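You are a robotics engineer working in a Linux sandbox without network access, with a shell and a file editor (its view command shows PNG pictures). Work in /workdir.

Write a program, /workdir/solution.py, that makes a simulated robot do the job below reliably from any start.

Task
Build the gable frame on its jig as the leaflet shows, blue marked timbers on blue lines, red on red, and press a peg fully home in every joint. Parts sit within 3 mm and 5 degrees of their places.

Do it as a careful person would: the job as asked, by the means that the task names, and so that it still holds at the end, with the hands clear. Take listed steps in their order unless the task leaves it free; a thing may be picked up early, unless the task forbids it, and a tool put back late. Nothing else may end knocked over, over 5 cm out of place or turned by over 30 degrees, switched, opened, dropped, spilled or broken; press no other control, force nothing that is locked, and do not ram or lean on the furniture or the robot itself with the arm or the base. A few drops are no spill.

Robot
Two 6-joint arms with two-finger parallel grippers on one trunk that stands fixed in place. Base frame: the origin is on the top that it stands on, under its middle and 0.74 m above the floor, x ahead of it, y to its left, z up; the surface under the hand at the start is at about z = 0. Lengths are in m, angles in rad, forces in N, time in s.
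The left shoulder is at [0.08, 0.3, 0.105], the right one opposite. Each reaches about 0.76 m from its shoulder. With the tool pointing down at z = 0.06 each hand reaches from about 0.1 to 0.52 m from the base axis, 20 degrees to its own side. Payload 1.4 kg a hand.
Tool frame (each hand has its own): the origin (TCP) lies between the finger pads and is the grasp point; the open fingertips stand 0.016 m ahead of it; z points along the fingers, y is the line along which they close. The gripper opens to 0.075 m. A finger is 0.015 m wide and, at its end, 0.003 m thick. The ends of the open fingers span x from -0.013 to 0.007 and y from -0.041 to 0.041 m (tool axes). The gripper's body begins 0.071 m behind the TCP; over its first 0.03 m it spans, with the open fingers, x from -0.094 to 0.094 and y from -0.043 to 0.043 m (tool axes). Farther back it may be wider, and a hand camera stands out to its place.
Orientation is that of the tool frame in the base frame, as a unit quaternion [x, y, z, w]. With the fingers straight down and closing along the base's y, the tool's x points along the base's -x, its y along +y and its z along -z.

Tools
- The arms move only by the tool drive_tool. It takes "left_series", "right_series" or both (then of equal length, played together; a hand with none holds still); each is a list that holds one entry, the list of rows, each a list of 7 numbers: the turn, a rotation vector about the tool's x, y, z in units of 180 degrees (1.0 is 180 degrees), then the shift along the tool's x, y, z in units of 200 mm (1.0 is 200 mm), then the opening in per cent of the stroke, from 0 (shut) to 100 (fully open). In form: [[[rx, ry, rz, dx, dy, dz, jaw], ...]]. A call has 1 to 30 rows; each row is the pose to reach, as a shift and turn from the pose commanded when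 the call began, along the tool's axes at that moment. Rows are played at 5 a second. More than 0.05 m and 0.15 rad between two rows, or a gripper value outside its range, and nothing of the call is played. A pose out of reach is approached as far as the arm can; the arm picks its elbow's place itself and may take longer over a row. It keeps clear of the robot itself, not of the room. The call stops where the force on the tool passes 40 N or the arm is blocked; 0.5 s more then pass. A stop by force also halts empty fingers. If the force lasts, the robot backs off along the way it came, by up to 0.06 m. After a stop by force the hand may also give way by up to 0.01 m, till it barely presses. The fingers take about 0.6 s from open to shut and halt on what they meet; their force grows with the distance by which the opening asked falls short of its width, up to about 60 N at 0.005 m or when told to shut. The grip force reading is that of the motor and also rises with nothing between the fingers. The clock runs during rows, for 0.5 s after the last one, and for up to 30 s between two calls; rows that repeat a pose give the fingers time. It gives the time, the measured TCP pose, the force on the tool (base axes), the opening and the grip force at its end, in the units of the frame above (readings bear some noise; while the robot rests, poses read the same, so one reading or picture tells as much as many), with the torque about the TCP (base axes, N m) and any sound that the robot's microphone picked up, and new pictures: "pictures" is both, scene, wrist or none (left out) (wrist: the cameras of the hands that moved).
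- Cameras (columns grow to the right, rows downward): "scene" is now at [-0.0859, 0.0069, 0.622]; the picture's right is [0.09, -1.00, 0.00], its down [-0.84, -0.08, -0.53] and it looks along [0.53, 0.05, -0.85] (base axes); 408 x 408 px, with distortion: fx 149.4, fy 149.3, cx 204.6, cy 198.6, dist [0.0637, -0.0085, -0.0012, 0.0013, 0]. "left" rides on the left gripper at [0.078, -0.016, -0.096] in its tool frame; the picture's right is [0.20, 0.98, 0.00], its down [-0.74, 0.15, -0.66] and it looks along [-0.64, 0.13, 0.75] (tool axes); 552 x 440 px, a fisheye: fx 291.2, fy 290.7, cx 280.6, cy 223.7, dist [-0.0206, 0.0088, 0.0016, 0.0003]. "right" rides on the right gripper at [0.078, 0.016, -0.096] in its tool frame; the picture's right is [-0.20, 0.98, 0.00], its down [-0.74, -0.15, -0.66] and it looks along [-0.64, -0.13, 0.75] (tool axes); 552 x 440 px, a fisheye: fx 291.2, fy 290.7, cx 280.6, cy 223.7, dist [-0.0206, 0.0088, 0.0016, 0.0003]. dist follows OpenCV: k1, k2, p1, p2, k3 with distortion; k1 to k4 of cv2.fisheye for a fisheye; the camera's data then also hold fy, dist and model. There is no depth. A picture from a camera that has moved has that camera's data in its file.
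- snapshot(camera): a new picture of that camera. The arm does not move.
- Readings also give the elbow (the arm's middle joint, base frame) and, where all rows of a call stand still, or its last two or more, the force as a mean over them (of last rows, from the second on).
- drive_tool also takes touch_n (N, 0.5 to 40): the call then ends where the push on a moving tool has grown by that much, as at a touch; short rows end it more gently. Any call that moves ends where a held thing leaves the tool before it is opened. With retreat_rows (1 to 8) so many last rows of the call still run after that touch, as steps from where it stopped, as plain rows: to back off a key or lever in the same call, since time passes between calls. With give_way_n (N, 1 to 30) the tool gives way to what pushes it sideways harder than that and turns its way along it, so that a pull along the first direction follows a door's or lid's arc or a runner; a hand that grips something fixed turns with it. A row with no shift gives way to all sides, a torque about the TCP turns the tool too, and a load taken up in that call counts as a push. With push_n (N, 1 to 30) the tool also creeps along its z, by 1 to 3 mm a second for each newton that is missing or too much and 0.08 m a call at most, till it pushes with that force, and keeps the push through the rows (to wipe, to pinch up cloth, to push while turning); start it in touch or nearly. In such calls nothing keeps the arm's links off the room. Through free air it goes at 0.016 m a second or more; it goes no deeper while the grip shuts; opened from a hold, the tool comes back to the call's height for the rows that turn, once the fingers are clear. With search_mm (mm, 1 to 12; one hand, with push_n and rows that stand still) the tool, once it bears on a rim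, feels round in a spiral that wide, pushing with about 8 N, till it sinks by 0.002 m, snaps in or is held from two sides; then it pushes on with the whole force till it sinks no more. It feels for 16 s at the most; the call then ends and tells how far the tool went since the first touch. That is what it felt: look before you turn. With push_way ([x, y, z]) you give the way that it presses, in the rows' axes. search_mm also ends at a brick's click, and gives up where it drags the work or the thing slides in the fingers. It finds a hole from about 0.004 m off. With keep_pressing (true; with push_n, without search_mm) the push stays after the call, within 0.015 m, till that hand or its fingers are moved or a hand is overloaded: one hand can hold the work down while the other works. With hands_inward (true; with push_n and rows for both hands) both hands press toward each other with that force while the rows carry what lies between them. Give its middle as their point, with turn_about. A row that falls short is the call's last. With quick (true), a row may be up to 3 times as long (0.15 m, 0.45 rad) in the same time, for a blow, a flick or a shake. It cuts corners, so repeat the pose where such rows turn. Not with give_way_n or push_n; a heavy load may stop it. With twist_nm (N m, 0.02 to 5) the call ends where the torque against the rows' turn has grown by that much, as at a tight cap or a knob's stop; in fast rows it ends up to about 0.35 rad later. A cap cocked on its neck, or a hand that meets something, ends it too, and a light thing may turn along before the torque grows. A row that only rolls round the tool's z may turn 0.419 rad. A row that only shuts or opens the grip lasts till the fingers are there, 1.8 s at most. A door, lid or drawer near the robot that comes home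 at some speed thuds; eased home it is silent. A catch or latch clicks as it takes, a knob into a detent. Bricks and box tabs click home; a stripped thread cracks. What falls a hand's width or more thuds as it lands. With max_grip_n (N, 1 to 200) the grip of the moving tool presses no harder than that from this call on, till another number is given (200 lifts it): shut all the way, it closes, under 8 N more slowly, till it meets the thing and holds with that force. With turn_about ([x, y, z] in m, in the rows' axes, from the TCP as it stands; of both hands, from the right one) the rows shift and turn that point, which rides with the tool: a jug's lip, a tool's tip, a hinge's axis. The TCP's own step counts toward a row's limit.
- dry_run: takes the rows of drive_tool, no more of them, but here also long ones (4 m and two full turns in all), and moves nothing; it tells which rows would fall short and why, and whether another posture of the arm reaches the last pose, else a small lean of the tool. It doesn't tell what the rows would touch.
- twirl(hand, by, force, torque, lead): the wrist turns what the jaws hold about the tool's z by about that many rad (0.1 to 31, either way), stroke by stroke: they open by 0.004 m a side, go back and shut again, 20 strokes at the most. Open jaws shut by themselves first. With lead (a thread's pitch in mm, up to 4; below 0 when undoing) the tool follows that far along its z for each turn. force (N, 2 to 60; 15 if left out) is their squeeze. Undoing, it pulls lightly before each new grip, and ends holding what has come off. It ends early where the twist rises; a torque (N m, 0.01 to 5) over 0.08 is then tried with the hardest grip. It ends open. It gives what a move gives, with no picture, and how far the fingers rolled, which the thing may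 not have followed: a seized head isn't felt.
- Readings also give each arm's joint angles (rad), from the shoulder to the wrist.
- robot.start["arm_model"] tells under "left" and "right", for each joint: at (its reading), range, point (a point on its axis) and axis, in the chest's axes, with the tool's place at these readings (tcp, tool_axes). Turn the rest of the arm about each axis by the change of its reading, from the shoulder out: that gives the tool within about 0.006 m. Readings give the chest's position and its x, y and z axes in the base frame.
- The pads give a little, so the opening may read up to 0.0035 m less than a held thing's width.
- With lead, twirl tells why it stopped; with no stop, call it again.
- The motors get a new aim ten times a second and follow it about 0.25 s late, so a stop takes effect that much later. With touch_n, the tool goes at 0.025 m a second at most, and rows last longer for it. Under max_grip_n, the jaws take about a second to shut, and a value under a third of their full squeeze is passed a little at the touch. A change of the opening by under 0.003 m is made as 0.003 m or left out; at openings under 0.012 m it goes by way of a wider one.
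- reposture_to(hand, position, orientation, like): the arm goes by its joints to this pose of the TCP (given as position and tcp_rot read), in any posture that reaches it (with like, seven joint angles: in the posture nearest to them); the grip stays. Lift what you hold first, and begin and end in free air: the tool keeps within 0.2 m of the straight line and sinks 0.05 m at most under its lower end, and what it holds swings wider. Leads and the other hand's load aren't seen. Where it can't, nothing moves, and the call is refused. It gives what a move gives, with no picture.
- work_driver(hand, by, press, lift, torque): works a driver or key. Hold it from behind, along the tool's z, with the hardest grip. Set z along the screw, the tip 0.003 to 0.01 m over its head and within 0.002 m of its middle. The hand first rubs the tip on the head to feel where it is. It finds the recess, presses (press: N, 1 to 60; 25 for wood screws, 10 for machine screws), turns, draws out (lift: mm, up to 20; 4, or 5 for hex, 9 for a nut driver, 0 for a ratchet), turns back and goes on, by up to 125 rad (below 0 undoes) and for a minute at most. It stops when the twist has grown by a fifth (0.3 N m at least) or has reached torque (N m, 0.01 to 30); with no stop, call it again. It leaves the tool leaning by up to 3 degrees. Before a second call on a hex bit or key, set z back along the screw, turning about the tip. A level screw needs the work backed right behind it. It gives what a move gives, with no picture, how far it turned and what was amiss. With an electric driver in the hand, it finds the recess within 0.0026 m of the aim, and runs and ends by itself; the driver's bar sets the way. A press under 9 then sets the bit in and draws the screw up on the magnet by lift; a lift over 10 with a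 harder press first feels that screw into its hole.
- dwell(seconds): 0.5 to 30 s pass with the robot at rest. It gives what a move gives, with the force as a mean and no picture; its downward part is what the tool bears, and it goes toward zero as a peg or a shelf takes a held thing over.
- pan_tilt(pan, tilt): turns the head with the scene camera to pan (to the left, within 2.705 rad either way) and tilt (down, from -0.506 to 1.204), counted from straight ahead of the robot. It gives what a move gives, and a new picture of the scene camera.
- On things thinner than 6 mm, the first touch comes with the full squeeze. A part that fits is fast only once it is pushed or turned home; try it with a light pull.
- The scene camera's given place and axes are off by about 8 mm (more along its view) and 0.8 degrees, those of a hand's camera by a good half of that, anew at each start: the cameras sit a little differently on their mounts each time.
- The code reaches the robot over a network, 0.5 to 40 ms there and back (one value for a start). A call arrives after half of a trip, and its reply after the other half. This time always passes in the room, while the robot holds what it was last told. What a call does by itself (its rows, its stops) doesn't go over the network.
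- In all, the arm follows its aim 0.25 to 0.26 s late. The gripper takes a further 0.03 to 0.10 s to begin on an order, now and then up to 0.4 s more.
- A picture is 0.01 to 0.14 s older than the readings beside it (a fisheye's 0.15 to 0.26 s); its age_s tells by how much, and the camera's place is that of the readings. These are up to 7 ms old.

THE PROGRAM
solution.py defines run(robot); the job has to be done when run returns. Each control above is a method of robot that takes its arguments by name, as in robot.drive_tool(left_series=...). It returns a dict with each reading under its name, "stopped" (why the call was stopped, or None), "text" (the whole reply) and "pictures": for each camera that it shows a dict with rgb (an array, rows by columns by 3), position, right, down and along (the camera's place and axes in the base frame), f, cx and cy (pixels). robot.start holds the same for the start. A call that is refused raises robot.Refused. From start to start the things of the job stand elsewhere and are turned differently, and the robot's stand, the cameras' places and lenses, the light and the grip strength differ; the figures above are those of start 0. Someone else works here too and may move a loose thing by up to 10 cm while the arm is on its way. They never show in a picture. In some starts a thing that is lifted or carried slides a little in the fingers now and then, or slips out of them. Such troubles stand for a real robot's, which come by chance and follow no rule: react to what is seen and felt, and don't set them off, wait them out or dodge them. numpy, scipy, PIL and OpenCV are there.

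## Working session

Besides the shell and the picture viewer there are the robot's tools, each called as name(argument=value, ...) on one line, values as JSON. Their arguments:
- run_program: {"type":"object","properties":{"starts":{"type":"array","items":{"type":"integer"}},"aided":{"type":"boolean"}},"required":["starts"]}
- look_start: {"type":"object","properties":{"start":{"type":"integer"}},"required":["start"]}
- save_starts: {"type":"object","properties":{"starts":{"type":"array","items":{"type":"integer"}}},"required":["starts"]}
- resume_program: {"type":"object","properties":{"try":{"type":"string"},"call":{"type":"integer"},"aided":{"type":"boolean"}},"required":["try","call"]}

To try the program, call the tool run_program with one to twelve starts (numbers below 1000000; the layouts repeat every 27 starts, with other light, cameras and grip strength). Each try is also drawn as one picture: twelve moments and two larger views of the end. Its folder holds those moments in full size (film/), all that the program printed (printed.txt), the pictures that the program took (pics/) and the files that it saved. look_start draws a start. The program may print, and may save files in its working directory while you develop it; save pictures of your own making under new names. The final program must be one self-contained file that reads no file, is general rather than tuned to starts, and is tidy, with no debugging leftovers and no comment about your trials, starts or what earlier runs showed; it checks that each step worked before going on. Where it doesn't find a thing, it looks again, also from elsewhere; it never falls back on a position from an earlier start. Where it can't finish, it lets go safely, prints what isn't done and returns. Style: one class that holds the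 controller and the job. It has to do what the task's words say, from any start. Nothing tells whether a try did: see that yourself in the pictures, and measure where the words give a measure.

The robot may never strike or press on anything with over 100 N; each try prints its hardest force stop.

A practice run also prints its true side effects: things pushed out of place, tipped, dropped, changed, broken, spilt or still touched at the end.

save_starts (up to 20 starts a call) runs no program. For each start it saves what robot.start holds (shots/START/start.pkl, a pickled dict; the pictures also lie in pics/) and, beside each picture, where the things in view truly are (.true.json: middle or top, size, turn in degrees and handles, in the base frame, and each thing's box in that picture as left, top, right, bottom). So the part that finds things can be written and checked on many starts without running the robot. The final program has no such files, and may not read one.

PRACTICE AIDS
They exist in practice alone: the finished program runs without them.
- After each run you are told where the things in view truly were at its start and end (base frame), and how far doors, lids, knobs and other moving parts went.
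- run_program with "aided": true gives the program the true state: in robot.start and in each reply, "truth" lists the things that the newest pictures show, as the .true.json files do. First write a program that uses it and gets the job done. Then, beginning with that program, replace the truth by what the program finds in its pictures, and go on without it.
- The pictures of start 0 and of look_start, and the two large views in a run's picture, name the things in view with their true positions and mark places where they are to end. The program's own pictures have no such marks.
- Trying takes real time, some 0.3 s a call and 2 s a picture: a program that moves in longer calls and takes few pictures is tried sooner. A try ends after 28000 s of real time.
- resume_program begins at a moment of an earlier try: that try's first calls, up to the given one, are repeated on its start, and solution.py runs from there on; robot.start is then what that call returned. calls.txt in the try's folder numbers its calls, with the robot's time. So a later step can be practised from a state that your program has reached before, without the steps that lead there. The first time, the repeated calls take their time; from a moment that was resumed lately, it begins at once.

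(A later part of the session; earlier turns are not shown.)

```bash
cd /workdir; cat src/a_geometry.py src/b_parts.py
```

```text
"""Builds the timber gable frame on its jig and presses a peg into every joint.

Both arms are first calibrated against the lines on the jig. Every timber and peg is then found
with the hand cameras, measured again in the hand, and steered to its place by sight.
Poses are 4x4 matrices in the base frame; twists are (rotation vector, shift) about a pivot.
"""
import contextlib
import itertools
from collections import namedtuple
from types import SimpleNamespace

import cv2
import numpy as np
from scipy.spatial.transform import Rotation

MM = 0.001
X, Y, Z = 0, 1, 2


# ---------------------------------------------------------------------------------- geometry

def spin(axis, angle):
    """Turn about one of the coordinate axes; takes arrays of angles too."""
    angle = np.asarray(angle, float)
    pose = np.zeros(angle.shape + (4, 4)) + np.eye(4)
    i, j = (axis + 1) % 3, (axis + 2) % 3
    pose[..., i, i] = pose[..., j, j] = np.cos(angle)
    pose[..., j, i], pose[..., i, j] = np.sin(angle), -np.sin(angle)
    return pose


def shift(x=0.0, y=0.0, z=0.0):
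    """Pure shift; takes arrays too."""
    step = np.stack(np.broadcast_arrays(x, y, z), -1)
    pose = np.zeros(step.shape[:-1] + (4, 4)) + np.eye(4)
    pose[..., :3, 3] = step
    return pose


def place(pose):
    return pose[..., :3, 3]


def heading(pose):
    return np.arctan2(pose[..., 1, 0], pose[..., 0, 0])


def level(pose, z):
    """The pose laid flat at height z."""
    return shift(pose[..., 0, 3], pose[..., 1, 3], z) @ spin(Z, heading(pose))


def apply(pose, points):
    return points @ np.swapaxes(pose[..., :3, :3], -1, -2) + pose[..., None, :3, 3]


def motion(twist, pivot):
    """The rigid motion that a twist about the pivot stands for."""
    twist = np.asarray(twist, float)
    pose = np.zeros(twist.shape[:-1] + (4, 4)) + np.eye(4)
    pose[..., :3, :3] = Rotation.from_rotvec(twist[..., :3]).as_matrix()
    pose[..., :3, 3] = pivot - pose[..., :3, :3] @ pivot + twist[..., 3:]
    return pose


def twist_between(start, end):
    """The twist about the start's origin that leads to the end."""
    turn = Rotation.from_matrix(end[..., :3, :3] @ np.swapaxes(start[..., :3, :3], -1, -2))
    return np.concatenate([turn.as_rotvec(), place(end) - place(start)], -1)


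def norm(vectors):
    return np.linalg.norm(vectors, axis=-1)


def unit(vectors):
    return vectors / (norm(vectors)[..., None] + 1e-12)


def spread(turns, shifts, frame=np.eye(4)):
    """Covariance of a twist from its standard deviations along the axes of a frame."""
    axes = np.kron(np.eye(2), frame[:3, :3])
    return axes @ np.diag(np.square(np.r_[turns, shifts])) @ axes.T


def around(corners, z, count=12):
    """Points at height z on the sides of a polygon, so many on each."""
    shares = np.linspace(0, 1, count, endpoint=False)[:, None, None]
    ring = (corners + (np.roll(corners, -1, 0) - corners) * shares).swapaxes(0, 1).reshape(-1, 2)
    return np.c_[ring, np.full(len(ring), z)]


def outside(corners, points):
    """About how far points lie outside a convex polygon, seen from above; negative within it."""
    along = unit(np.roll(corners, -1, 0) - corners)
    normals = np.c_[along[:, 1], -along[:, 0]]
    return (points[..., :2] @ normals.T - (corners * normals).sum(1)).max(-1)


def grid(*axes):
    """All combinations of the values, as one flat array for each axis."""
    return np.reshape(np.meshgrid(*axes, indexing="ij"), (len(axes), -1))


def eased(length):
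    """Shares of a way that is so many full steps long, with a soft start and a softer end."""
    count = int(np.ceil(length + min(1.5 * length, 2.2) + 1e-6))
    steps = np.minimum(1, np.minimum(0.5 * np.arange(1, count + 1), 0.15 * 2.0**np.arange(count)[::-1]))
    return np.cumsum(steps) / steps.sum()


inv = np.linalg.inv


# -------------------------------------------------------------------------------------- arms

SIDE = {"left": 1, "right": -1}
LOWER = np.array([-2.5, -1.53, 0.5, -1.5359, -1.5359, -2.059])  # the elbow is never let straight
UPPER = np.array([2.5, 2.05, 3.05, 1.5359, 1.5359, 2.059])
JOINT_AXES = (Z, Y, Y, Y, Z, Z)
SHOULDER, UPPER_ARM, FOREARM, ELBOW_RISE, WRIST = 0.02, 0.264, 0.245, 0.06, 0.074
FLANGE = shift(0.044, 0, 0.1663)
STROKE, FINGERTIP = 0.075, 0.016
STIFFNESS = np.array([80, 80, 80, 10, 10, 10])  # of the joints' servos (N m per rad)
DOWN = spin(Y, np.pi)
# Sections of a finger in the tool frame (mm): z, from x, to x, thickness.
FINGER = ((16, -8, 6, 3), (-8, -18, 7, 9), (-50, -47, 8, 31), (-66, -58, 8, 31))
# The gripper's body: its outline in the tool's x and z, and half its width.
BODY, BODY_HALF = np.array([(14, -66), (-96, -53), (-96, -110), (14, -110)]) * MM, 48 * MM
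FOOT_PLATE = np.array([0.036, 0.1, 0.01])  # half the size of the plate that an arm stands on


def arm_base(hand):
    return np.array([0.06, 0.3 * SIDE[hand], 0.105])


def body_gap(points):
    """Least distance of each set of points from the head's pole, the arms' feet and the plates under those."""
    off_plate = np.abs(np.abs(points) - (*arm_base("left")[:2], 0.048))
    gaps = [norm(points[..., :2]) - 0.075, norm(off_plate[..., :2]) - 0.06, norm(np.maximum(off_plate - FOOT_PLATE, 0))]
    return np.minimum.reduce(gaps).min(-1)


def links(hand, q):
    """The frames of the six joints and of the tool."""
    q = np.moveaxis(q, -1, 0)
    steps = (shift(*arm_base(hand)) @ spin(Z, q[0]),
             shift(SHOULDER) @ spin(Y, q[1]),
             shift(z=UPPER_ARM) @ spin(Y, q[2] - np.pi / 2),
             shift(FOREARM, 0, ELBOW_RISE) @ spin(Y, q[3]),
             shift(WRIST) @ spin(Z, q[4]),
             spin(Y, np.pi / 2) @ spin(Z, q[5]),
             FLANGE)
    return list(itertools.accumulate(steps, np.matmul))


def forward(hand, q):
    return links(hand, q)[-1]


def inverse(hand, tool):
    """Joint angles for a tool pose; NaN where the arm is too short."""
    wrist = place(tool @ inv(FLANGE)) - arm_base(hand)
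    yaw = np.arctan2(wrist[..., 1], wrist[..., 0])
    local = spin(Z, -yaw) @ tool
    bend = np.arcsin(np.clip(local[..., 1, 2], -1, 1))
    pitch = np.arctan2(-local[..., 2, 2], local[..., 0, 2])
    out = norm(wrist[..., :2]) - SHOULDER - WRIST * np.cos(pitch)
    up = wrist[..., 2] + WRIST * np.sin(pitch)
    span, fore = np.hypot(out, up), np.hypot(FOREARM, ELBOW_RISE)
    with np.errstate(invalid="ignore"):
        lift = np.arctan2(out, up) - np.arccos((UPPER_ARM**2 + span**2 - fore**2) / (2 * UPPER_ARM * span))
        elbow = np.arccos((span**2 - UPPER_ARM**2 - fore**2) / (2 * UPPER_ARM * fore))
    elbow = elbow + np.arctan2(ELBOW_RISE, FOREARM)
    roll = heading(spin(Y, -np.pi / 2) @ spin(Z, -bend) @ spin(Y, -pitch) @ local)
    return np.stack([yaw, lift, elbow, pitch - lift - elbow + np.pi / 2, bend, roll], -1)


def slack(q):
    """How far the joints are from their limits; negative where the pose is out of reach."""
    return np.nan_to_num(np.minimum(q - LOWER, UPPER - q).min(-1), nan=-1.0)


def jacobian(hand, q, pivot):
    """Twist about the pivot for each joint, as columns."""
    frames = links(hand, q)
    axes = np.stack([frame[..., :3, axis] for frame, axis in zip(frames, JOINT_AXES)], -2)
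    levers = pivot[..., None, :] - np.stack([place(frame) for frame in frames[:6]], -2)
    return np.swapaxes(np.concatenate([axes, np.cross(axes, levers)], -1), -1, -2)


def strain(hand, q, point, force):
    """How far the aims must lie beyond the joints for a point of the tool to press with this force."""
    return force @ jacobian(hand, q, apply(forward(hand, q), point[None])[0])[3:] / STIFFNESS


def gravity_torque(hand, q):
    """Rough torque of the arm's own weight on each joint, which makes the links sag."""
    frames = links(hand, q)
    torque = 0.0
    for last, centre, mass in ((1, (0, 0, 0.13), 1.4), (2, (0.12, 0, 0.03), 1.0),
                               (3, (0.05, 0, 0), 0.7), (5, (0, 0, 0.07), 0.75)):
        lift = jacobian(hand, q, place(frames[last] @ shift(*centre)))[..., 5, :]
        torque = torque - 9.81 * mass * lift * (np.arange(6) <= last)
    return torque


def upright(hand, position, pitch=0.0, roll=0.0, lean=0.0):
    """A tool pose that points down, then is pitched away from its arm, leaned and rolled."""
    position = np.asarray(position, float)
    out = position - arm_base(hand)
    return (shift(*np.moveaxis(position, -1, 0)) @ spin(Z, np.arctan2(out[..., 1], out[..., 0]))
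            @ spin(Y, -np.asarray(pitch)) @ spin(X, lean) @ DOWN @ spin(Z, roll))


def finger_points(openings):
    """Close-set points on the fingers at these openings and on the body's underside, in the tool frame."""
    z, x0, x1, thick = (np.interp([16, 12, 8, 3, -2, -8, -15, -23, -34], [s[0] for s in FINGER[::-1]], column) * MM
                        for column in np.transpose(FINGER[::-1]))
    points = [np.stack(np.broadcast_arrays(np.linspace(x0, x1, 6), side * (opening / 2 + out * thick), z), -1)
              for opening in openings for side in (-1, 1) for out in (0, 1)]
    underside = [around(BODY, y, 7)[:8, [X, Z, Y]] for y in np.linspace(-BODY_HALF, BODY_HALF, 9)]
    return np.vstack([np.reshape(points, (-1, 3)), *underside])


def gripper_solids(opening):
    """The fingers and the gripper's body in the tool frame, each as two rings of points."""
    def ring(z, x0, x1, y0, y1):
        return around(np.array([(x0, y0), (x1, y0), (x1, y1), (x0, y1)]) * MM, z * MM, 3)

    solids = [np.vstack([around(BODY, y, 3)[:, [X, Z, Y]] for y in (-BODY_HALF, BODY_HALF)])]
    for side in (-1, 1):
        rings = [ring(z, x0, x1, side * opening / MM / 2, side * (opening / MM / 2 + thick))
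                 for z, x0, x1, thick in FINGER]
        solids += [np.vstack(pair) for pair in zip(rings, rings[1:])]
    return solids


# ------------------------------------------------------------------------------ jig and parts
# The jig's frame lies on its top face in the middle of the tie beam, with x toward the apex and
# y toward the blue side. A timber's frame lies in the middle of its top face, x along it.
# A peg's frame lies on its axis where the head meets the shank, with z toward the tip.

HALF, HEIGHT = 11 * MM, 20 * MM
HOLE_RADIUS, NOTCH_PLAY, MARK_HALF = 4.05 * MM, 0.25 * MM, (11 * MM, 9 * MM)
HEAD, SHANK, HEAD_RADIUS, SHANK_RADIUS, TIP_RADIUS = np.array([16, 19, 6.5, 4, 2.8]) * MM
TIP, PEG_BALANCE = np.array([0, 0, SHANK]), 2.6 * MM  # a peg's weight lies this far within its head
BOARD = np.array([[-153, -204], [185, -204], [185, 204], [-153, 204]]) * MM
BOARD_TOP, PIN_RADIUS, PIN_HEIGHT = 12 * MM, 5 * MM, 8 * MM
PINS = np.array([(x, side * y) for side in (1, -1)
                 for x, y in ((0, 191), (-17, 135), (17, 75), (-121, 88), (-121, 122))]) * MM
LEAFLET, LEAFLET_SLOPE = np.array([(0, -210), (297, -210), (297, 210), (0, 210)]) * MM, np.radians(62)
RED, WHITE, BLUE, WOOD, OAK = range(5)

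# In the leaflet's order: middle (mm) and heading (degrees) on the jig, length along the centre
# line (mm), slant of the two ends, colour, and place of the mark (mm).
TIMBERS = {
    "tie beam": ((0, 0), 90, 370, (0, 0), WHITE, None),
    "blue post": ((-62, 105), 0, 146, (0, 0), BLUE, -51.5),
    "red post": ((-62, -105), 0, 146, (0, 0), RED, -51.5),
    "blue brace": ((-32.5, 72.5), -45, 123, (1, -1), BLUE, 0),
    "red brace": ((-32.5, -72.5), 45, 123, (-1, 1), RED, 0),
    "blue rafter": ((62.3, 87.7), -45, 270, (0, 0), BLUE, -35),
    "red rafter": ((62.3, -87.7), 45, 270, (0, 0), RED, -35),
    "collar beam": ((72, 0), 90, 187.1, (-1, 1), WHITE, None),
}
# Lower timber, upper timber, and the place of the peg on the jig (mm); the joints with the most play come last.
JOINTS = [("blue rafter", "red rafter", (150, 0))] + [
    (lower.format(colour), upper.format(colour), (x, side * y))
    for lower, upper, x, y in (("tie beam", "{} rafter", 0, 150), ("{} rafter", "collar beam", 72, 78),
                               ("tie beam", "{} brace", 0, 40), ("{} post", "{} brace", -65, 105),
                               ("tie beam", "{} post", 0, 105))
    for colour, side in (("red", -1), ("blue", 1))]


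def trace(corners, z, channel, skip=()):
    """Edge points round a polygon, as rows of place, direction and picture channel.

    The brighter side of an edge lies to the left of its direction."""
    rows = []
    for i, (a, b) in enumerate(zip(corners, np.roll(corners, -1, 0))):
        length = norm(b - a)
        count = int(length / (5 * MM if length > 35 * MM else 3 * MM))
        if i not in skip:
            rows += [[*(a + unit(b - a) * at), z, *unit(b - a), 0, channel]
                     for at in np.linspace(3 * MM, length - 3 * MM, count * (count > 2))]
    return np.array(rows).reshape(-1, 7)


def rim(centre, count=16):
    """Edge points round a peg hole."""
    angle = np.arange(count) * 2 * np.pi / count
    out = np.stack([np.cos(angle), np.sin(angle), 0 * angle], -1)
    return np.c_[centre + HOLE_RADIUS * out, np.cross(out, [0, 0, 1]), np.full(count, WOOD)]


def moved(pose, edges):
    return np.c_[apply(pose, edges[:, :3]), edges[:, 3:6] @ pose[:3, :3].T, edges[:, 6]]


def strip(start, end):
    """Corners of a stretch of timber between two cuts, each given as place and slant."""
    return np.array([(at + slant * y, y) for (at, slant), y in
                     ((start, -HALF), (end, -HALF), (end, HALF), (start, HALF))])


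def flat_thing(name, outline, height, faces, holes, colour=WHITE, mark=None):
    """A timber or the peg block: its top faces, holes and mark give the edges that a camera sees."""
    holes = np.array(holes)
    edges = [trace(face, 0, WOOD) for face in faces] + [rim(hole) for hole in holes]
    keys = [(WHITE, hole) for hole in holes]
    if mark is not None:
        corners = np.array([(-1, -1), (-1, 1), (1, 1), (1, -1)]) * MARK_HALF + (mark, 0)
        edges = [part[np.abs(part[:, 0] - mark) > MARK_HALF[0] + 2 * MM] for part in edges]
        edges.append(trace(corners, 0.25 * MM, WOOD, skip=(1, 3)))
        keys.append((colour, np.array([mark, 0, 0])))
    return SimpleNamespace(name=name, outline=outline, height=height, faces=faces, holes=holes, keys=keys,
                           edges=np.vstack(edges), pose=None, last_seen=None, seated=False)


def block_model():
    outline = np.array([(-1, -1), (1, -1), (1, 1), (-1, 1)]) * (107.5 * MM, 35 * MM)
    holes = [(x * MM, y * MM, 0) for x in range(-90, 91, 36) for y in (-18, 18)]
    return flat_thing("peg block", outline, 26 * MM, [outline], holes)


def timber_model(name):
    """A timber with its notches, its seat on the jig, and the timber that it meets at each hole."""
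    middle, angle, length, slants, colour, mark = TIMBERS[name]
    seat = shift(*np.multiply(middle, MM), HEIGHT) @ spin(Z, np.radians(angle))
    ends = [(-length * MM / 2, slants[0]), (length * MM / 2, slants[1])]
    holes, cuts, mates = [], list(ends), []
    for lower, upper, at in JOINTS:
        if name in (lower, upper):
            along = (inv(seat) @ [*np.multiply(at, MM), 0, 1])[0]
            holes.append((along, 0, -HEIGHT / 2 if name == lower else 0))
            mates.append(upper if name == lower else lower)
            if name == lower:
                cross = np.radians(TIMBERS[upper][1] - angle)
                reach = (HALF + NOTCH_PLAY) / abs(np.sin(cross))
                cuts += [(min(along + way * reach, ends[1][0]), 1 / np.tan(cross)) for way in (-1, 1)]
    cuts.sort()
    faces = [strip(a, b) for a, b in zip(cuts[::2], cuts[1::2]) if b[0] - a[0] > MM]
    timber = flat_thing(name, strip(*ends), HEIGHT, faces, holes, colour, mark if mark is None else mark * MM)
    timber.seat, timber.mates, timber.colour, timber.length = seat, mates, colour, length * MM
    timber.rolled_about = np.zeros(3)
    return timber


def jig_lines(timbers):
    """Points on the outlines that are drawn on the jig, away from their crossings."""
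    parts = [moved(t.seat @ shift(z=-HEIGHT), trace(t.outline, 0, t.colour)) for t in timbers]
    gaps = [[np.abs(outside(other.outline, apply(inv(other.seat), part[:, :3]))) > 4 * MM
             for other in timbers if other is not timber] for part, timber in zip(parts, timbers)]
    return np.vstack([part[np.all(gap, 0)] for part, gap in zip(parts, gaps)])


def peg_outline(shoulder):
    """Edge points of a peg's silhouette as rows of place and direction: across, in depth, and along the peg.

    The head's shoulder has its points at the given angles."""
    rows = [(side * radius, 0, z * MM, 0, 0, side) for side in (1, -1)
            for radius, stations in ((HEAD_RADIUS, range(-13, 0, 3)), (SHANK_RADIUS, range(6, 16, 3))) for z in stations]
    for z, radius, way, angles in ((-HEAD, HEAD_RADIUS - MM, -1, (-0.8, -0.4, 0, 0.4, 0.8)),
                                   (0, HEAD_RADIUS - 0.2 * MM, 1, shoulder), (SHANK, TIP_RADIUS, 1, (-0.6, 0, 0.6))):
        rows += [(radius * np.sin(a), way * radius * np.cos(a), z, -way * np.cos(a), np.sin(a), 0) for a in angles]
    return np.array(rows)


PEG_OUTLINE, PEG_STATIONS = peg_outline((-1, 1)), np.linspace(-HEAD, SHANK - 2 * MM, 12)
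HEAD_OUTLINE = np.array([row for row in peg_outline((-1, -0.6, -0.2, 0.2, 0.6, 1)) if row[2] <= 0])
SHANK_OUTLINE = PEG_OUTLINE[PEG_OUTLINE[:, 2] > 0]


def new_peg(pose, score):
    return SimpleNamespace(name="peg", pose=pose, score=score, seated=False, joint=None, presses=0)


def standing(peg):
    return peg.pose[2, 2] < -0.95


def spine(pose):
    """Points along a peg's axis, from the head to the tip."""
    return apply(pose, np.outer(PEG_STATIONS, [0, 0, 1]))


def keel(thing):
    """Points within a peg or a timber at half its height."""
    return spine(thing.pose) if thing.name == "peg" else apply(thing.pose, around(thing.outline * (1, 0.7), -HEIGHT / 2, 24))


def overlap(pose, other):
    """Whether two pegs at these poses would take up the same room, seen from above."""
    return norm(spine(pose)[:, None, :2] - spine(other)[:, :2]).min() < 6 * MM


def resting(relief, x, y, yaw):
    """Poses in which pegs come to rest on the relief, with their tips toward the heading yaw."""
    tilts = np.linspace(-0.9, 0.9, 25)
    poses = shift(x, y) @ spin(Z, yaw)
    axes = apply(poses[..., None, :, :], spine(spin(Y, np.pi / 2 + tilts)))
    radii = np.outer(np.cos(tilts), np.where(PEG_STATIONS < MM, HEAD_RADIUS, SHANK_RADIUS))
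    lifts = (height(relief, axes) + radii - axes[..., 2]).max(-1)
    lowest = (lifts + PEG_BALANCE * np.sin(tilts)).argmin(-1)
    return shift(z=np.take_along_axis(lifts, lowest[..., None], -1)[..., 0]) @ poses @ spin(Y, np.pi / 2 + tilts[lowest])


def on_table(points):
    return (np.abs(points[..., :2] - (0.36, 0.08)) < (0.4, 0.59)).all(-1)


def cell(points):
    """Column and row in a relief, which is a map of heights over the table at a millimetre a cell."""
    return np.clip(np.round(points[..., :2] / MM + (150, 800)).astype(np.int32), 0, (999, 1599))


def height(relief, points):
    column, row = np.moveaxis(cell(points), -1, 0)
    return relief[row, column] * MM


def solids(thing, pose):
    """The thing as prisms, each given by the ring of points round either of its ends."""
    if thing.name != "peg":
        return [apply(pose, np.vstack([around(thing.outline, z) for z in (0, -thing.height)]))]
    ring = rim(0, 8)[:, :3] / HOLE_RADIUS
    return [apply(pose, np.vstack([radius * ring, radius * ring + (0, 0, end)]))
            for radius, end in ((HEAD_RADIUS, -HEAD), (SHANK_RADIUS, SHANK))]
```

```bash
cd /workdir; grep -n -A7 "^# Lower timber" runs/040_start7/solution.py; cat src/d_control.py src/e_motion.py
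```

```text
265:# Lower timber, upper timber, and the place of the peg on the jig (mm); the joints with the most play come last.
266-JOINTS = [(lower.format(colour), upper.format(colour), (x, side * y))
267-          for lower, upper, x, y in (("tie beam", "{} rafter", 0, 150), ("{} rafter", "collar beam", 72, 78),
268-                                     ("tie beam", "{} brace", 0, 40), ("{} post", "{} brace", -65, 105),
269-                                     ("tie beam", "{} post", 0, 105))
270-          for colour, side in (("red", -1), ("blue", 1))] + [("blue rafter", "red rafter", (150, 0))]
271-
272-


# -------------------------------------------------------------------------------- controller

DRAG = np.array([4, 12, 11, 7, 7, 6]) * MM  # how far each joint trails its aim (rad)
BACKLASH = 2 * MM  # how far a link trails its motor (rad)
JOINT_NOISE = 1.5 * MM  # what the calibration leaves unexplained in a joint (rad)
# Prior spread of an arm's calibration: joint offsets, sag per N m, camera mount, and the arm's stand.
ARM_PRIOR = np.r_[0.02, 0.02, 0.02, 0.05, 0.03, 0.05, np.full(6, 0.003),
                  np.repeat([0.006, 0.003], 3), 0.008, 0.012, 0.005, 0.005, 0.003, 0.002]
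JIG_PRIOR = np.array([0.025, 0.02, 0.05])
# Where the tool stands for the calibration: x, y toward the arm's own side and z over the jig, roll and lean.
CALIBRATION_POSES = [(0.0, 0.04, 0.15, 0.0, 0.0), (0.02, 0.12, 0.08, 0.8, 0.25), (-0.04, 0.08, 0.1, 1.7, 0.0),
                     (-0.06, -0.08, 0.08, 0.7, -0.3), (0.02, -0.1, 0.1, -0.3, 0.0), (0.11, 0.03, 0.07, -0.9, 0.2),
                     (0.02, 0.08, 0.12, -1.7, -0.2), (-0.06, 0.13, 0.07, -0.8, 0.0)]
APPROACH = 0.05  # how high over a thing the straight way down to it begins
TIMBER_OPENING, SEAT_OPENING = 0.034, 0.027  # of the fingers, to pick a timber and to leave it in its seat
TIPPING = 1.12  # how far a timber is rolled before it is let fall onto its next face
PEG_ROOM = 0.012  # how much wider than a peg the fingers open to pick it
HEAD_TILTS = (0.26, 0.4, 0.55, 0.7)  # of the tool against a peg that it holds by the head
HANDOVER = np.array([0.55, 0.22, 2.02, 0.98, 0.81, 1.51])  # the right arm's joints as it holds out a peg
HANDOVER_BEND = 1.17  # bent farther than this, its wrist would hang over the frame and come near its singular pose
MEETING = forward("right", HANDOVER) @ shift(7 * MM, 0, 10 * MM) @ spin(Y, -np.pi / 2)  # that peg's pose
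# Styles of gripping a lying peg: turn, clearance under the fingers, tilt, lean, skew, and shift aside and across.
PLAIN_GRIPS = grid((0, np.pi), (0.5 * MM, 3 * MM), np.linspace(-0.6, 0.6, 9), (0, -0.2, 0.2), [0], [0], [0]).T
GRIP_SPREAD = np.array([0, 0, 0.12, 0.08, 0.22, 2.5 * MM, 1.7 * MM])
TRAVEL_FLOOR = 0.055  # nothing on the table or the jig reaches this high
WRIST_FLOOR = 0.115  # how low the wrist may go over the table and the frame
PLAIN, AWKWARD = 8, 20  # costs of a grip from which odd grips are considered, and pushes too
CLEARLY, FAINTLY = 0.75, 0.6  # scores from which a peg is taken to be there, and to be worth a closer look

# A way to get at a thing, with the tool's pose in the thing's frame. A peg is gripped with a width, and a handy grip
# leads on to a joint; a timber may have a stop on the way to its seat; a push has a way.
Plan = namedtuple("Plan", "cost thing arm tool width handy stop way", defaults=(None, None, 0, False, None, None))


class Trouble(Exception):
    """A step did not go as planned."""


class GableBuilder:
    """Holds the controller of both arms and does the job with it."""

    def __init__(self, robot):
        self.robot = robot
        self.reply = robot.start
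        self.rng = np.random.default_rng(0)
        self.timbers = {name: timber_model(name) for name in TIMBERS}
        self.block, self.pegs, self.failed_grips = block_model(), [], []
        self.lines = jig_lines(list(self.timbers.values()))
        self.arms = [self.new_arm(hand, 3 + len(ARM_PRIOR) * i) for i, hand in enumerate(SIDE)]
        self.left, self.right = self.arms
        self.guess = np.r_[spot_jig(robot.start["pictures"]["scene"]), 0 * ARM_PRIOR, 0 * ARM_PRIOR]
        self.prior = np.diag(np.r_[JIG_PRIOR, ARM_PRIOR, ARM_PRIOR]**2)
        self.calibration, self.calibration_cov = self.guess.copy(), self.prior
        self.sightings, self.stirred = [], None
        self.leaflet, self.leaflet_margin = shift(0.22, -0.01, -BOARD_TOP), 0.025  # its foot in the jig's frame

    def new_arm(self, hand, first):
        tool = self.read_pose(hand)
        q, picture = inverse(hand, tool), self.reply["pictures"][hand]
        return SimpleNamespace(hand=hand, q=q, want=q, aim=q, way=np.zeros(6), synced=False, opening=STROKE,
                               width=STROKE, held=None, grip=None, unknowns=slice(first, first + len(ARM_PRIOR)),
                               lens=picture, mount=inv(tool) @ camera_pose(picture), board_tints=[])

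    def read_pose(self, hand):
        pose = shift(*self.reply[hand + "_position"])
        pose[:3, :3] = Rotation.from_quat(self.reply[hand + "_tcp_rot"]).as_matrix()
        return pose

    # ---- the calibrated model

    @property
    def jig(self):
        return shift(*self.calibration[:2], BOARD_TOP) @ spin(Z, self.calibration[2])

    def bias(self, arm, q):
        """True joint angles less the read ones."""
        offsets, sag, _, _ = np.split(self.calibration[arm.unknowns], 4)
        return offsets + sag * gravity_torque(arm.hand, q)

    def stand(self, arm):
        """How the whole arm stands off its nominal pose."""
        return motion(self.calibration[arm.unknowns][18:], arm_base(arm.hand))

    def joints(self, arm, tool):
        """The joint readings at which the tool truly has this pose."""
        q = inverse(arm.hand, inv(self.stand(arm)) @ tool)
        return q - self.bias(arm, q - self.calibration[arm.unknowns][:6])

    def link_angles(self, arm):
        return arm.q + BACKLASH * np.clip((arm.q - arm.aim) / DRAG, -1, 1)

    def tool(self, arm, q=None):
        """The tool's true pose, now or at these joint readings."""
        q = self.link_angles(arm) if q is None else q
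        return self.stand(arm) @ forward(arm.hand, q + self.bias(arm, q))

    def mount(self, arm):
        """The camera's true pose in the tool frame."""
        return motion(self.calibration[arm.unknowns][12:18], place(arm.mount)) @ arm.mount

    def camera_model(self, arm, q):
        """The camera's pose, its slope against the calibration, and its noise, relative to the jig."""
        tool = self.tool(arm, q)
        camera = tool @ self.mount(arm)
        joints = jacobian(arm.hand, q + self.bias(arm, q), place(camera))
        slope = np.zeros((6, len(self.calibration)))
        stand = np.eye(6)
        stand[3:, :3] = np.cross(np.eye(3), place(camera) - arm_base(arm.hand)).T
        slope[:, arm.unknowns] = np.c_[joints, joints * gravity_torque(arm.hand, q),
                                       np.kron(np.eye(2), tool[:3, :3]), stand]
        slope[3:5, :2] = -np.eye(2)
        slope[:, 2] = -np.r_[0, 0, 1, np.cross([0, 0, 1], place(camera) - place(self.jig))]
        return camera, slope, JOINT_NOISE**2 * joints @ joints.T + spread([5e-4] * 3, [2e-4] * 3)

    def refit(self):
        """Fits the jig's pose and both arms' errors to all sightings of the jig."""
        for _ in range(4):
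            information = inv(self.prior)
            pull = information @ (self.guess - self.calibration)
            for arm, q, seen, cov in self.sightings:
                camera, slope, noise = self.camera_model(arm, q)
                miss, weight = twist_between(camera, self.jig @ seen), inv(cov + noise)
                information += slope.T @ weight @ slope
                pull += slope.T @ weight @ miss
            self.calibration_cov = inv(information)
            self.calibration = self.calibration + self.calibration_cov @ pull

    # ---- seeing

    def make_view(self, arm, picture):
        """A picture with the camera's pose, the doubt in that pose, and the pixels that the gripper leaves free."""
        pose, slope, noise = self.camera_model(arm, self.link_angles(arm))
        view = SimpleNamespace(picture=picture, pose=pose, arm=arm, keys=None,
                               cov=slope @ self.calibration_cov @ slope.T + noise)
        view.free = self.free_pixels(view, self.view_tool(view), arm.width)
        view.oak = oak_map(picture["rgb"], np.percentile(arm.board_tints, 60, 0)) if arm.board_tints else None
        return view

    @staticmethod
    def free_pixels(view, tool, opening):
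        rows, columns = np.indices(view.picture["rgb"].shape[:2])
        inside = np.hypot(columns - view.picture["cx"], rows - view.picture["cy"]) < 295
        return hide(view, np.pad(inside[6:-6, 6:-6], 6).astype(np.uint8),
                    [apply(tool, solid) for solid in gripper_solids(opening)])

    def view_tool(self, view):
        return view.pose @ inv(self.mount(view.arm))

    def sight_jig(self, view):
        """Adds a view of the bare jig to the calibration; tells whether the jig was seen."""
        lines = moved(self.jig, self.lines)
        if len(self.sightings) < 3 or np.trace(view.cov[:3, :3]) > 0.008**2:
            view.pose = inv(search_lines(view, lines, view.cov, self.rng)) @ view.pose
        fit = fit_edges(view, lines, view.free, place(view.pose), spread([0.02] * 3, [0.005] * 3), (6, 4, 2.5, 2.5))
        view.pose = inv(fit.motion) @ view.pose
        if fit.count < 80 or fit.share < 0.6:
            return False
        self.sightings.append((view.arm, self.link_angles(view.arm), inv(self.jig) @ view.pose, fit.cov))
        self.refit()
        bare = apply(self.jig, np.c_[self.rng.uniform(BOARD[0], BOARD[2], (300, 2)), np.zeros(300)])
        bare = bare[visible(view, bare) & (steepness(place(view.pose), bare) > 0.7)]
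        view.arm.board_tints += list(tints(sample(blur(np.float32(view.picture["rgb"]), 1), project(view, bare))))
        return True

    # ---- what is in the way

    def hull(self, arm, opening=None):
        """Points on the gripper, its camera and what it holds, in the tool frame."""
        parts = [solid[::3] for solid in gripper_solids(arm.opening if opening is None else opening)]
        parts += [] if arm.held is None else [solid[::2] for solid in solids(arm.held, arm.grip)]
        return np.vstack(parts + [place(arm.mount) + 0.015 * np.r_[np.eye(3), -np.eye(3)]])

    def room(self, points):
        """Least distance of each set of points from the leaflet and the robot's body."""
        _, across, ahead = np.moveaxis(apply(inv(self.sheet(self.leaflet)), points), -1, 0)
        leaflet = np.maximum.reduce([ahead, np.abs(across) - LEAFLET[2, 1], points[..., 2] - 0.265])
        return np.minimum(leaflet.min(-1) - self.leaflet_margin, body_gap(points))

    def sheet(self, foot):
        """The frame of the leaflet's leaning face."""
        return self.jig @ foot @ spin(Y, -LEAFLET_SLOPE)

    def relief(self, things):
        """Heights in whole millimetres of the jig, its pins and these things."""
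        ring = rim(0, 8)[:, :3] * PIN_RADIUS / HOLE_RADIUS
        prisms = [apply(self.jig, np.c_[BOARD, np.zeros(4)])]
        prisms += [apply(self.jig, ring + (*pin, PIN_HEIGHT)) for pin in PINS]
        prisms += [prism for thing in things if thing.pose is not None for prism in solids(thing, thing.pose)]
        relief = np.zeros((1600, 1000), np.uint8)
        for prism in sorted(prisms, key=lambda points: points[:, 2].max()):
            cv2.fillConvexPoly(relief, cv2.convexHull(cell(prism)), round(prism[:, 2].max() / MM))
        return relief

    def things(self, but=None):
        return [thing for thing in (*self.timbers.values(), self.block, *self.pegs) if thing is not but]

    def reachable(self, arm, tools, hull, margin=0.05):
        """Whether the arm reaches these tool poses with room round the hull."""
        return (slack(self.joints(arm, tools)) > margin) & (self.room(apply(tools, hull)) > 5 * MM)

    # ---- moving

    def take(self, reply):
        self.reply = reply
        for arm in self.arms:
            arm.q, arm.width = inverse(arm.hand, self.read_pose(arm.hand)), reply[arm.hand + "_grip_width"]

    def resync(self, arm):
        """Commands the pose that the arm has, so that its commanded pose is known again."""
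        q = np.clip(arm.q, LOWER + 0.01, UPPER - 0.01)
        pose = forward(arm.hand, q)
        with contextlib.suppress(self.robot.Refused):  # after a stop, the commanded pose is near enough to it
            self.take(self.robot.reposture_to(hand=arm.hand, position=place(pose).tolist(),
                                              orientation=Rotation.from_matrix(pose[:3, :3]).as_quat().tolist()))
        arm.want, arm.aim, arm.way, arm.synced = q, q, np.zeros(6), True

    def drive(self, arm, aims, hold=0, look=False, **options):
        """Plays joint aims as rows of the tool; with look it gives the view at the end."""
        rows = [arm.aim]
        for aim in np.clip(aims, LOWER + 0.003, UPPER - 0.003):
            step = twist_between(*forward(arm.hand, np.array([rows[-1], aim])))
            count = int(max(norm(step[:3]) / 0.14, norm(step[3:]) / 0.045)) + 1
            rows += list(np.linspace(rows[-1], aim, count + 1)[1:])
        rows = np.array(rows[1:] + rows[-1:] * (hold + look))
        for first in range(0, len(rows), 30):
            part = rows[first:first + 30]
            steps = inv(forward(arm.hand, arm.aim)) @ forward(arm.hand, part)
            series = np.c_[Rotation.from_matrix(steps[:, :3, :3]).as_rotvec() / np.pi, place(steps) / 0.2,
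                           np.full(len(part), 100 * arm.opening / STROKE)]
            pictures = "wrist" if look and first + 30 >= len(rows) else "none"
            self.take(self.robot.drive_tool(**{arm.hand + "_series": [series.tolist()]}, pictures=pictures, **options))
            arm.aim = part[-1]
            arm.synced = not self.reply["stopped"] and "out of reach" not in self.reply["text"]
            missing = norm(place(forward(arm.hand, arm.q)) - place(forward(arm.hand, arm.want)))
            if self.reply["stopped"] or not arm.synced and missing > 0.012:
                raise Trouble(f"the {arm.hand} arm stopped short ({self.reply['stopped'] or 'out of reach'})")
        return self.make_view(arm, self.reply["pictures"][arm.hand]) if look else None

    def follow(self, arm, path, push=None, **options):
        """Leads the joints along a path; each aim runs ahead by what friction holds the joint back.

        A push is a point of the tool and the force with which it is to bear down by the end of the path."""
        aims = []
        for row, q in enumerate(path, 1):
            arm.way = np.where(np.abs(q - arm.want) > 2e-4, np.sign(q - arm.want), arm.way)
            arm.want = q
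            aims.append(q + DRAG * arm.way)
            if push:
                aims[-1] += strain(arm.hand, q, push[0], [0, 0, -push[1] * min(1.5 * row / len(path), 1)])
        return self.drive(arm, aims, **options)

    def wiggle(self, arm, point, rocking, sideways, down, toward=(0, 0), **options):
        """Bears down on a point of the tool while a sideways force circles, and rocks with the leading side low.

        Rocking maps a level axis to the turn about it; toward shifts the middle of the circles."""
        self.ready(arm)
        rows, tool = np.arange(1, 30), shift(*toward) @ self.tool(arm, arm.q)
        ways = spin(Z, rows * np.pi / 3)[:, :3, 0] * np.sin(rows * np.pi / 29)[:, None]**0.6
        turns = motion(np.c_[np.cross([0, 0, 1], ways) @ rocking, 0 * ways], apply(tool, point[None])[0])
        aims = self.joints(arm, turns @ tool) + strain(arm.hand, arm.q, point, sideways * ways - (0, 0, down))
        arm.want, arm.way = arm.q, np.zeros(6)
        return self.drive(arm, np.where(np.isnan(aims), arm.q, aims), **options)

    def bear(self, arm, point, force):
        """Bears straight down with a point of the tool."""
        self.ready(arm)
        arm.want, arm.way = arm.q, np.zeros(6)
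        self.drive(arm, np.linspace(arm.aim, arm.q + strain(arm.hand, arm.q, point, [0, 0, -force]), 5)[1:], hold=2)

    def ready(self, arm):
        if not arm.synced:
            self.resync(arm)

    def move(self, arm, tool, pace=0.02, **options):
        """Takes the tool to a pose in a straight line, by at most pace a row."""
        self.ready(arm)
        start = self.tool(arm, arm.want)
        twist = twist_between(start, tool)
        shares = eased(max(norm(twist[3:]), norm(twist[:3]) / 3) / pace)
        path = self.joints(arm, motion(shares[:, None] * twist, place(start)) @ start)
        if slack(path).min() < -0.03:
            raise Trouble(f"the {arm.hand} arm does not reach there")
        return self.follow(arm, path, **options)

    def steer(self, arm, view, tool, **options):
        """Takes the tool to a pose from where the view shows it."""
        return self.correct(arm, tool @ inv(self.view_tool(view)) @ self.tool(arm), **options)

    def descend(self, arm, view, tool, pace):
        """Steers the tool down to a pose, and once more if the readings show it at another height."""
        goal = tool @ inv(self.view_tool(view)) @ self.tool(arm)
        self.correct(arm, goal, pace=pace)
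        print('    descended', ((place(self.tool(arm)) - place(goal)) * 1e3).round(1))
        if abs(self.tool(arm)[2, 3] - goal[2, 3]) > 3 * MM:
            self.correct(arm, goal, pace=pace)
            print('    again', ((place(self.tool(arm)) - place(goal)) * 1e3).round(1))

    def correct(self, arm, tool, **options):
        """Takes the tool to a pose from where the readings put it; a joint that goes on its way keeps its lag."""
        self.ready(arm)
        q, goal = self.link_angles(arm), self.joints(arm, tool)
        arm.want = np.where((goal - q) * arm.way < -MM, q, arm.want)
        if slack(goal) < -0.03:
            raise Trouble(f"the {arm.hand} arm does not reach there")
        return self.move(arm, self.tool(arm, goal + arm.want - q), **options)

    def ease(self, arm, **options):
        """Lets the arm rest where it is, without pushing on anything."""
        self.ready(arm)
        start, arm.want, arm.way = arm.aim, arm.q, np.zeros(6)
        return self.drive(arm, np.linspace(start, arm.q, 4)[1:], **options)

    def rise(self, arm, height, **options):
        """Lifts the tool as straight up as the joints' limits allow."""
        self.ready(arm)
        path = [arm.want]
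        for step in np.diff(eased(height / 0.015), prepend=0) * height:
            q = path[-1]
            slope = jacobian(arm.hand, q, place(forward(arm.hand, q))) * np.repeat([0.1, 1], 3)[:, None]
            stiffness = 1e-5 + 1e-6 / np.maximum(np.minimum(q - LOWER, UPPER - q) - 0.01, 1e-3)**3
            path.append(q + np.linalg.solve(slope.T @ slope + np.diag(stiffness), slope[5] * step))
        return self.follow(arm, path[1:], **options)

    def route(self, arm, goal, hull):
        """A path of the joints that keeps the hull clear: the flattest arc that will do, or else some detour."""
        arcs = sorted(itertools.product((0, 0.06, 0.15, 0.3, 0.5), (0, 0.15, 0.4), (0, -1, 1)),
                      key=lambda arc: arc[0] + arc[1] + 0.2 * abs(arc[2]))
        arcs = [([0, -back - fold, 1.4 * fold, 0.6 * back, 0, 0], late) for back, fold, late in arcs]
        detours = zip(self.rng.normal(size=(400, 6)) * np.linspace(0.15, 0.5, 400)[:, None], itertools.cycle((0, -1, 1)))
        shares, routes = np.linspace(0, 1, 61)[:, None], []
        for ways, allowed in ((arcs, 0.012), (detours, 0.018)):
            for bow, late in ways:
                line = arm.want + (shares + late * (shares**2 - shares) * [-1, 0, 0, 0, 1, 1]) * (goal - arm.want)
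                path = line + np.sin(np.pi * shares)**0.7 * bow
                path = np.clip(path, np.minimum(LOWER + 0.03, line), np.maximum(UPPER - 0.03, line))
                points = apply(self.tool(arm, path), hull)
                gaps = np.c_[points[..., 2].min(1) - TRAVEL_FLOOR, self.room(points) - 0.02]
                routes.append(((np.minimum(gaps[[0, -1]].min(0), 0) - gaps).max(), path))
                if routes[-1][0] < MM:
                    break
            shortfall, path = min(routes, key=lambda route: route[0])
            if shortfall < allowed:
                return path
            print('    detour', self.robot.n, shortfall)
        raise Trouble(f"the {arm.hand} arm finds no free way")

    def travel(self, arm, tool, look=False):
        """Takes the tool to a pose by the joints, in an arc over everything on the table.

        The view is taken in a call of its own, since the arm may be late at the end of a long way."""
        self.ready(arm)
        hull, goal = self.hull(arm), self.joints(arm, tool)
        if slack(goal) < 0:
            raise Trouble(f"the {arm.hand} arm does not reach there")
        lacking = TRAVEL_FLOOR - apply(self.tool(arm, arm.want), hull)[:, 2].min()
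        if lacking > 0.01:
            self.rise(arm, lacking)
        path = self.route(arm, goal, hull)
        tools = self.tool(arm, path)
        steps = twist_between(tools[:-1], tools[1:])
        sizes = [norm(steps[:, :3]) / 0.125, norm(steps[:, 3:]) / 0.04, np.abs(np.diff(path, axis=0)).max(1) / 0.15]
        rows = np.r_[0, np.cumsum(np.max(sizes, 0) + 1e-6)]
        marks = eased(rows[-1]) * rows[-1]
        self.follow(arm, np.transpose([np.interp(marks, rows, angles) for angles in path.T]))
        return self.look(arm) if look else None

    def look(self, arm):
        self.ready(arm)
        return self.drive(arm, [arm.aim], look=True)

    def set_opening(self, arm, opening, **options):
        self.ready(arm)
        arm.opening = float(np.clip(opening, 0, STROKE))
        return self.drive(arm, [arm.aim], hold=3, **options)

    def park(self, arm):
        """Takes an arm out of the other one's way."""
        spot = arm_base(arm.hand) + (0.27, 0.09 * SIDE[arm.hand], 0.02)
        if norm(place(self.tool(arm)) - spot) > 0.03:
            self.travel(arm, upright(arm.hand, spot, 0.15))

    def other(self, arm):
        return self.right if arm is self.left else self.left

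    # ---- calibration

    def calibrate(self, arm):
        """Looks at the jig's lines from varied postures until the arm's errors are known."""
        self.park(self.other(arm))
        side, seen = SIDE[arm.hand], 0
        for x, y, z, roll, lean in CALIBRATION_POSES + CALIBRATION_POSES[::-1]:
            spot = apply(self.jig, np.array([[x, side * y - 0.04 * (side < 0), z]]))[0]
            tools = upright(arm.hand, spot, np.arange(0, 1, 0.1), side * roll, side * lean)
            tools = tools[self.reachable(arm, tools, self.hull(arm), 0.1)]
            if len(tools):
                seen += self.sight_jig(self.travel(arm, tools[0], look=True))
            if seen == len(CALIBRATION_POSES):
                return
        if seen < 4:
            raise Trouble(f"the {arm.hand} camera does not find the jig")
```

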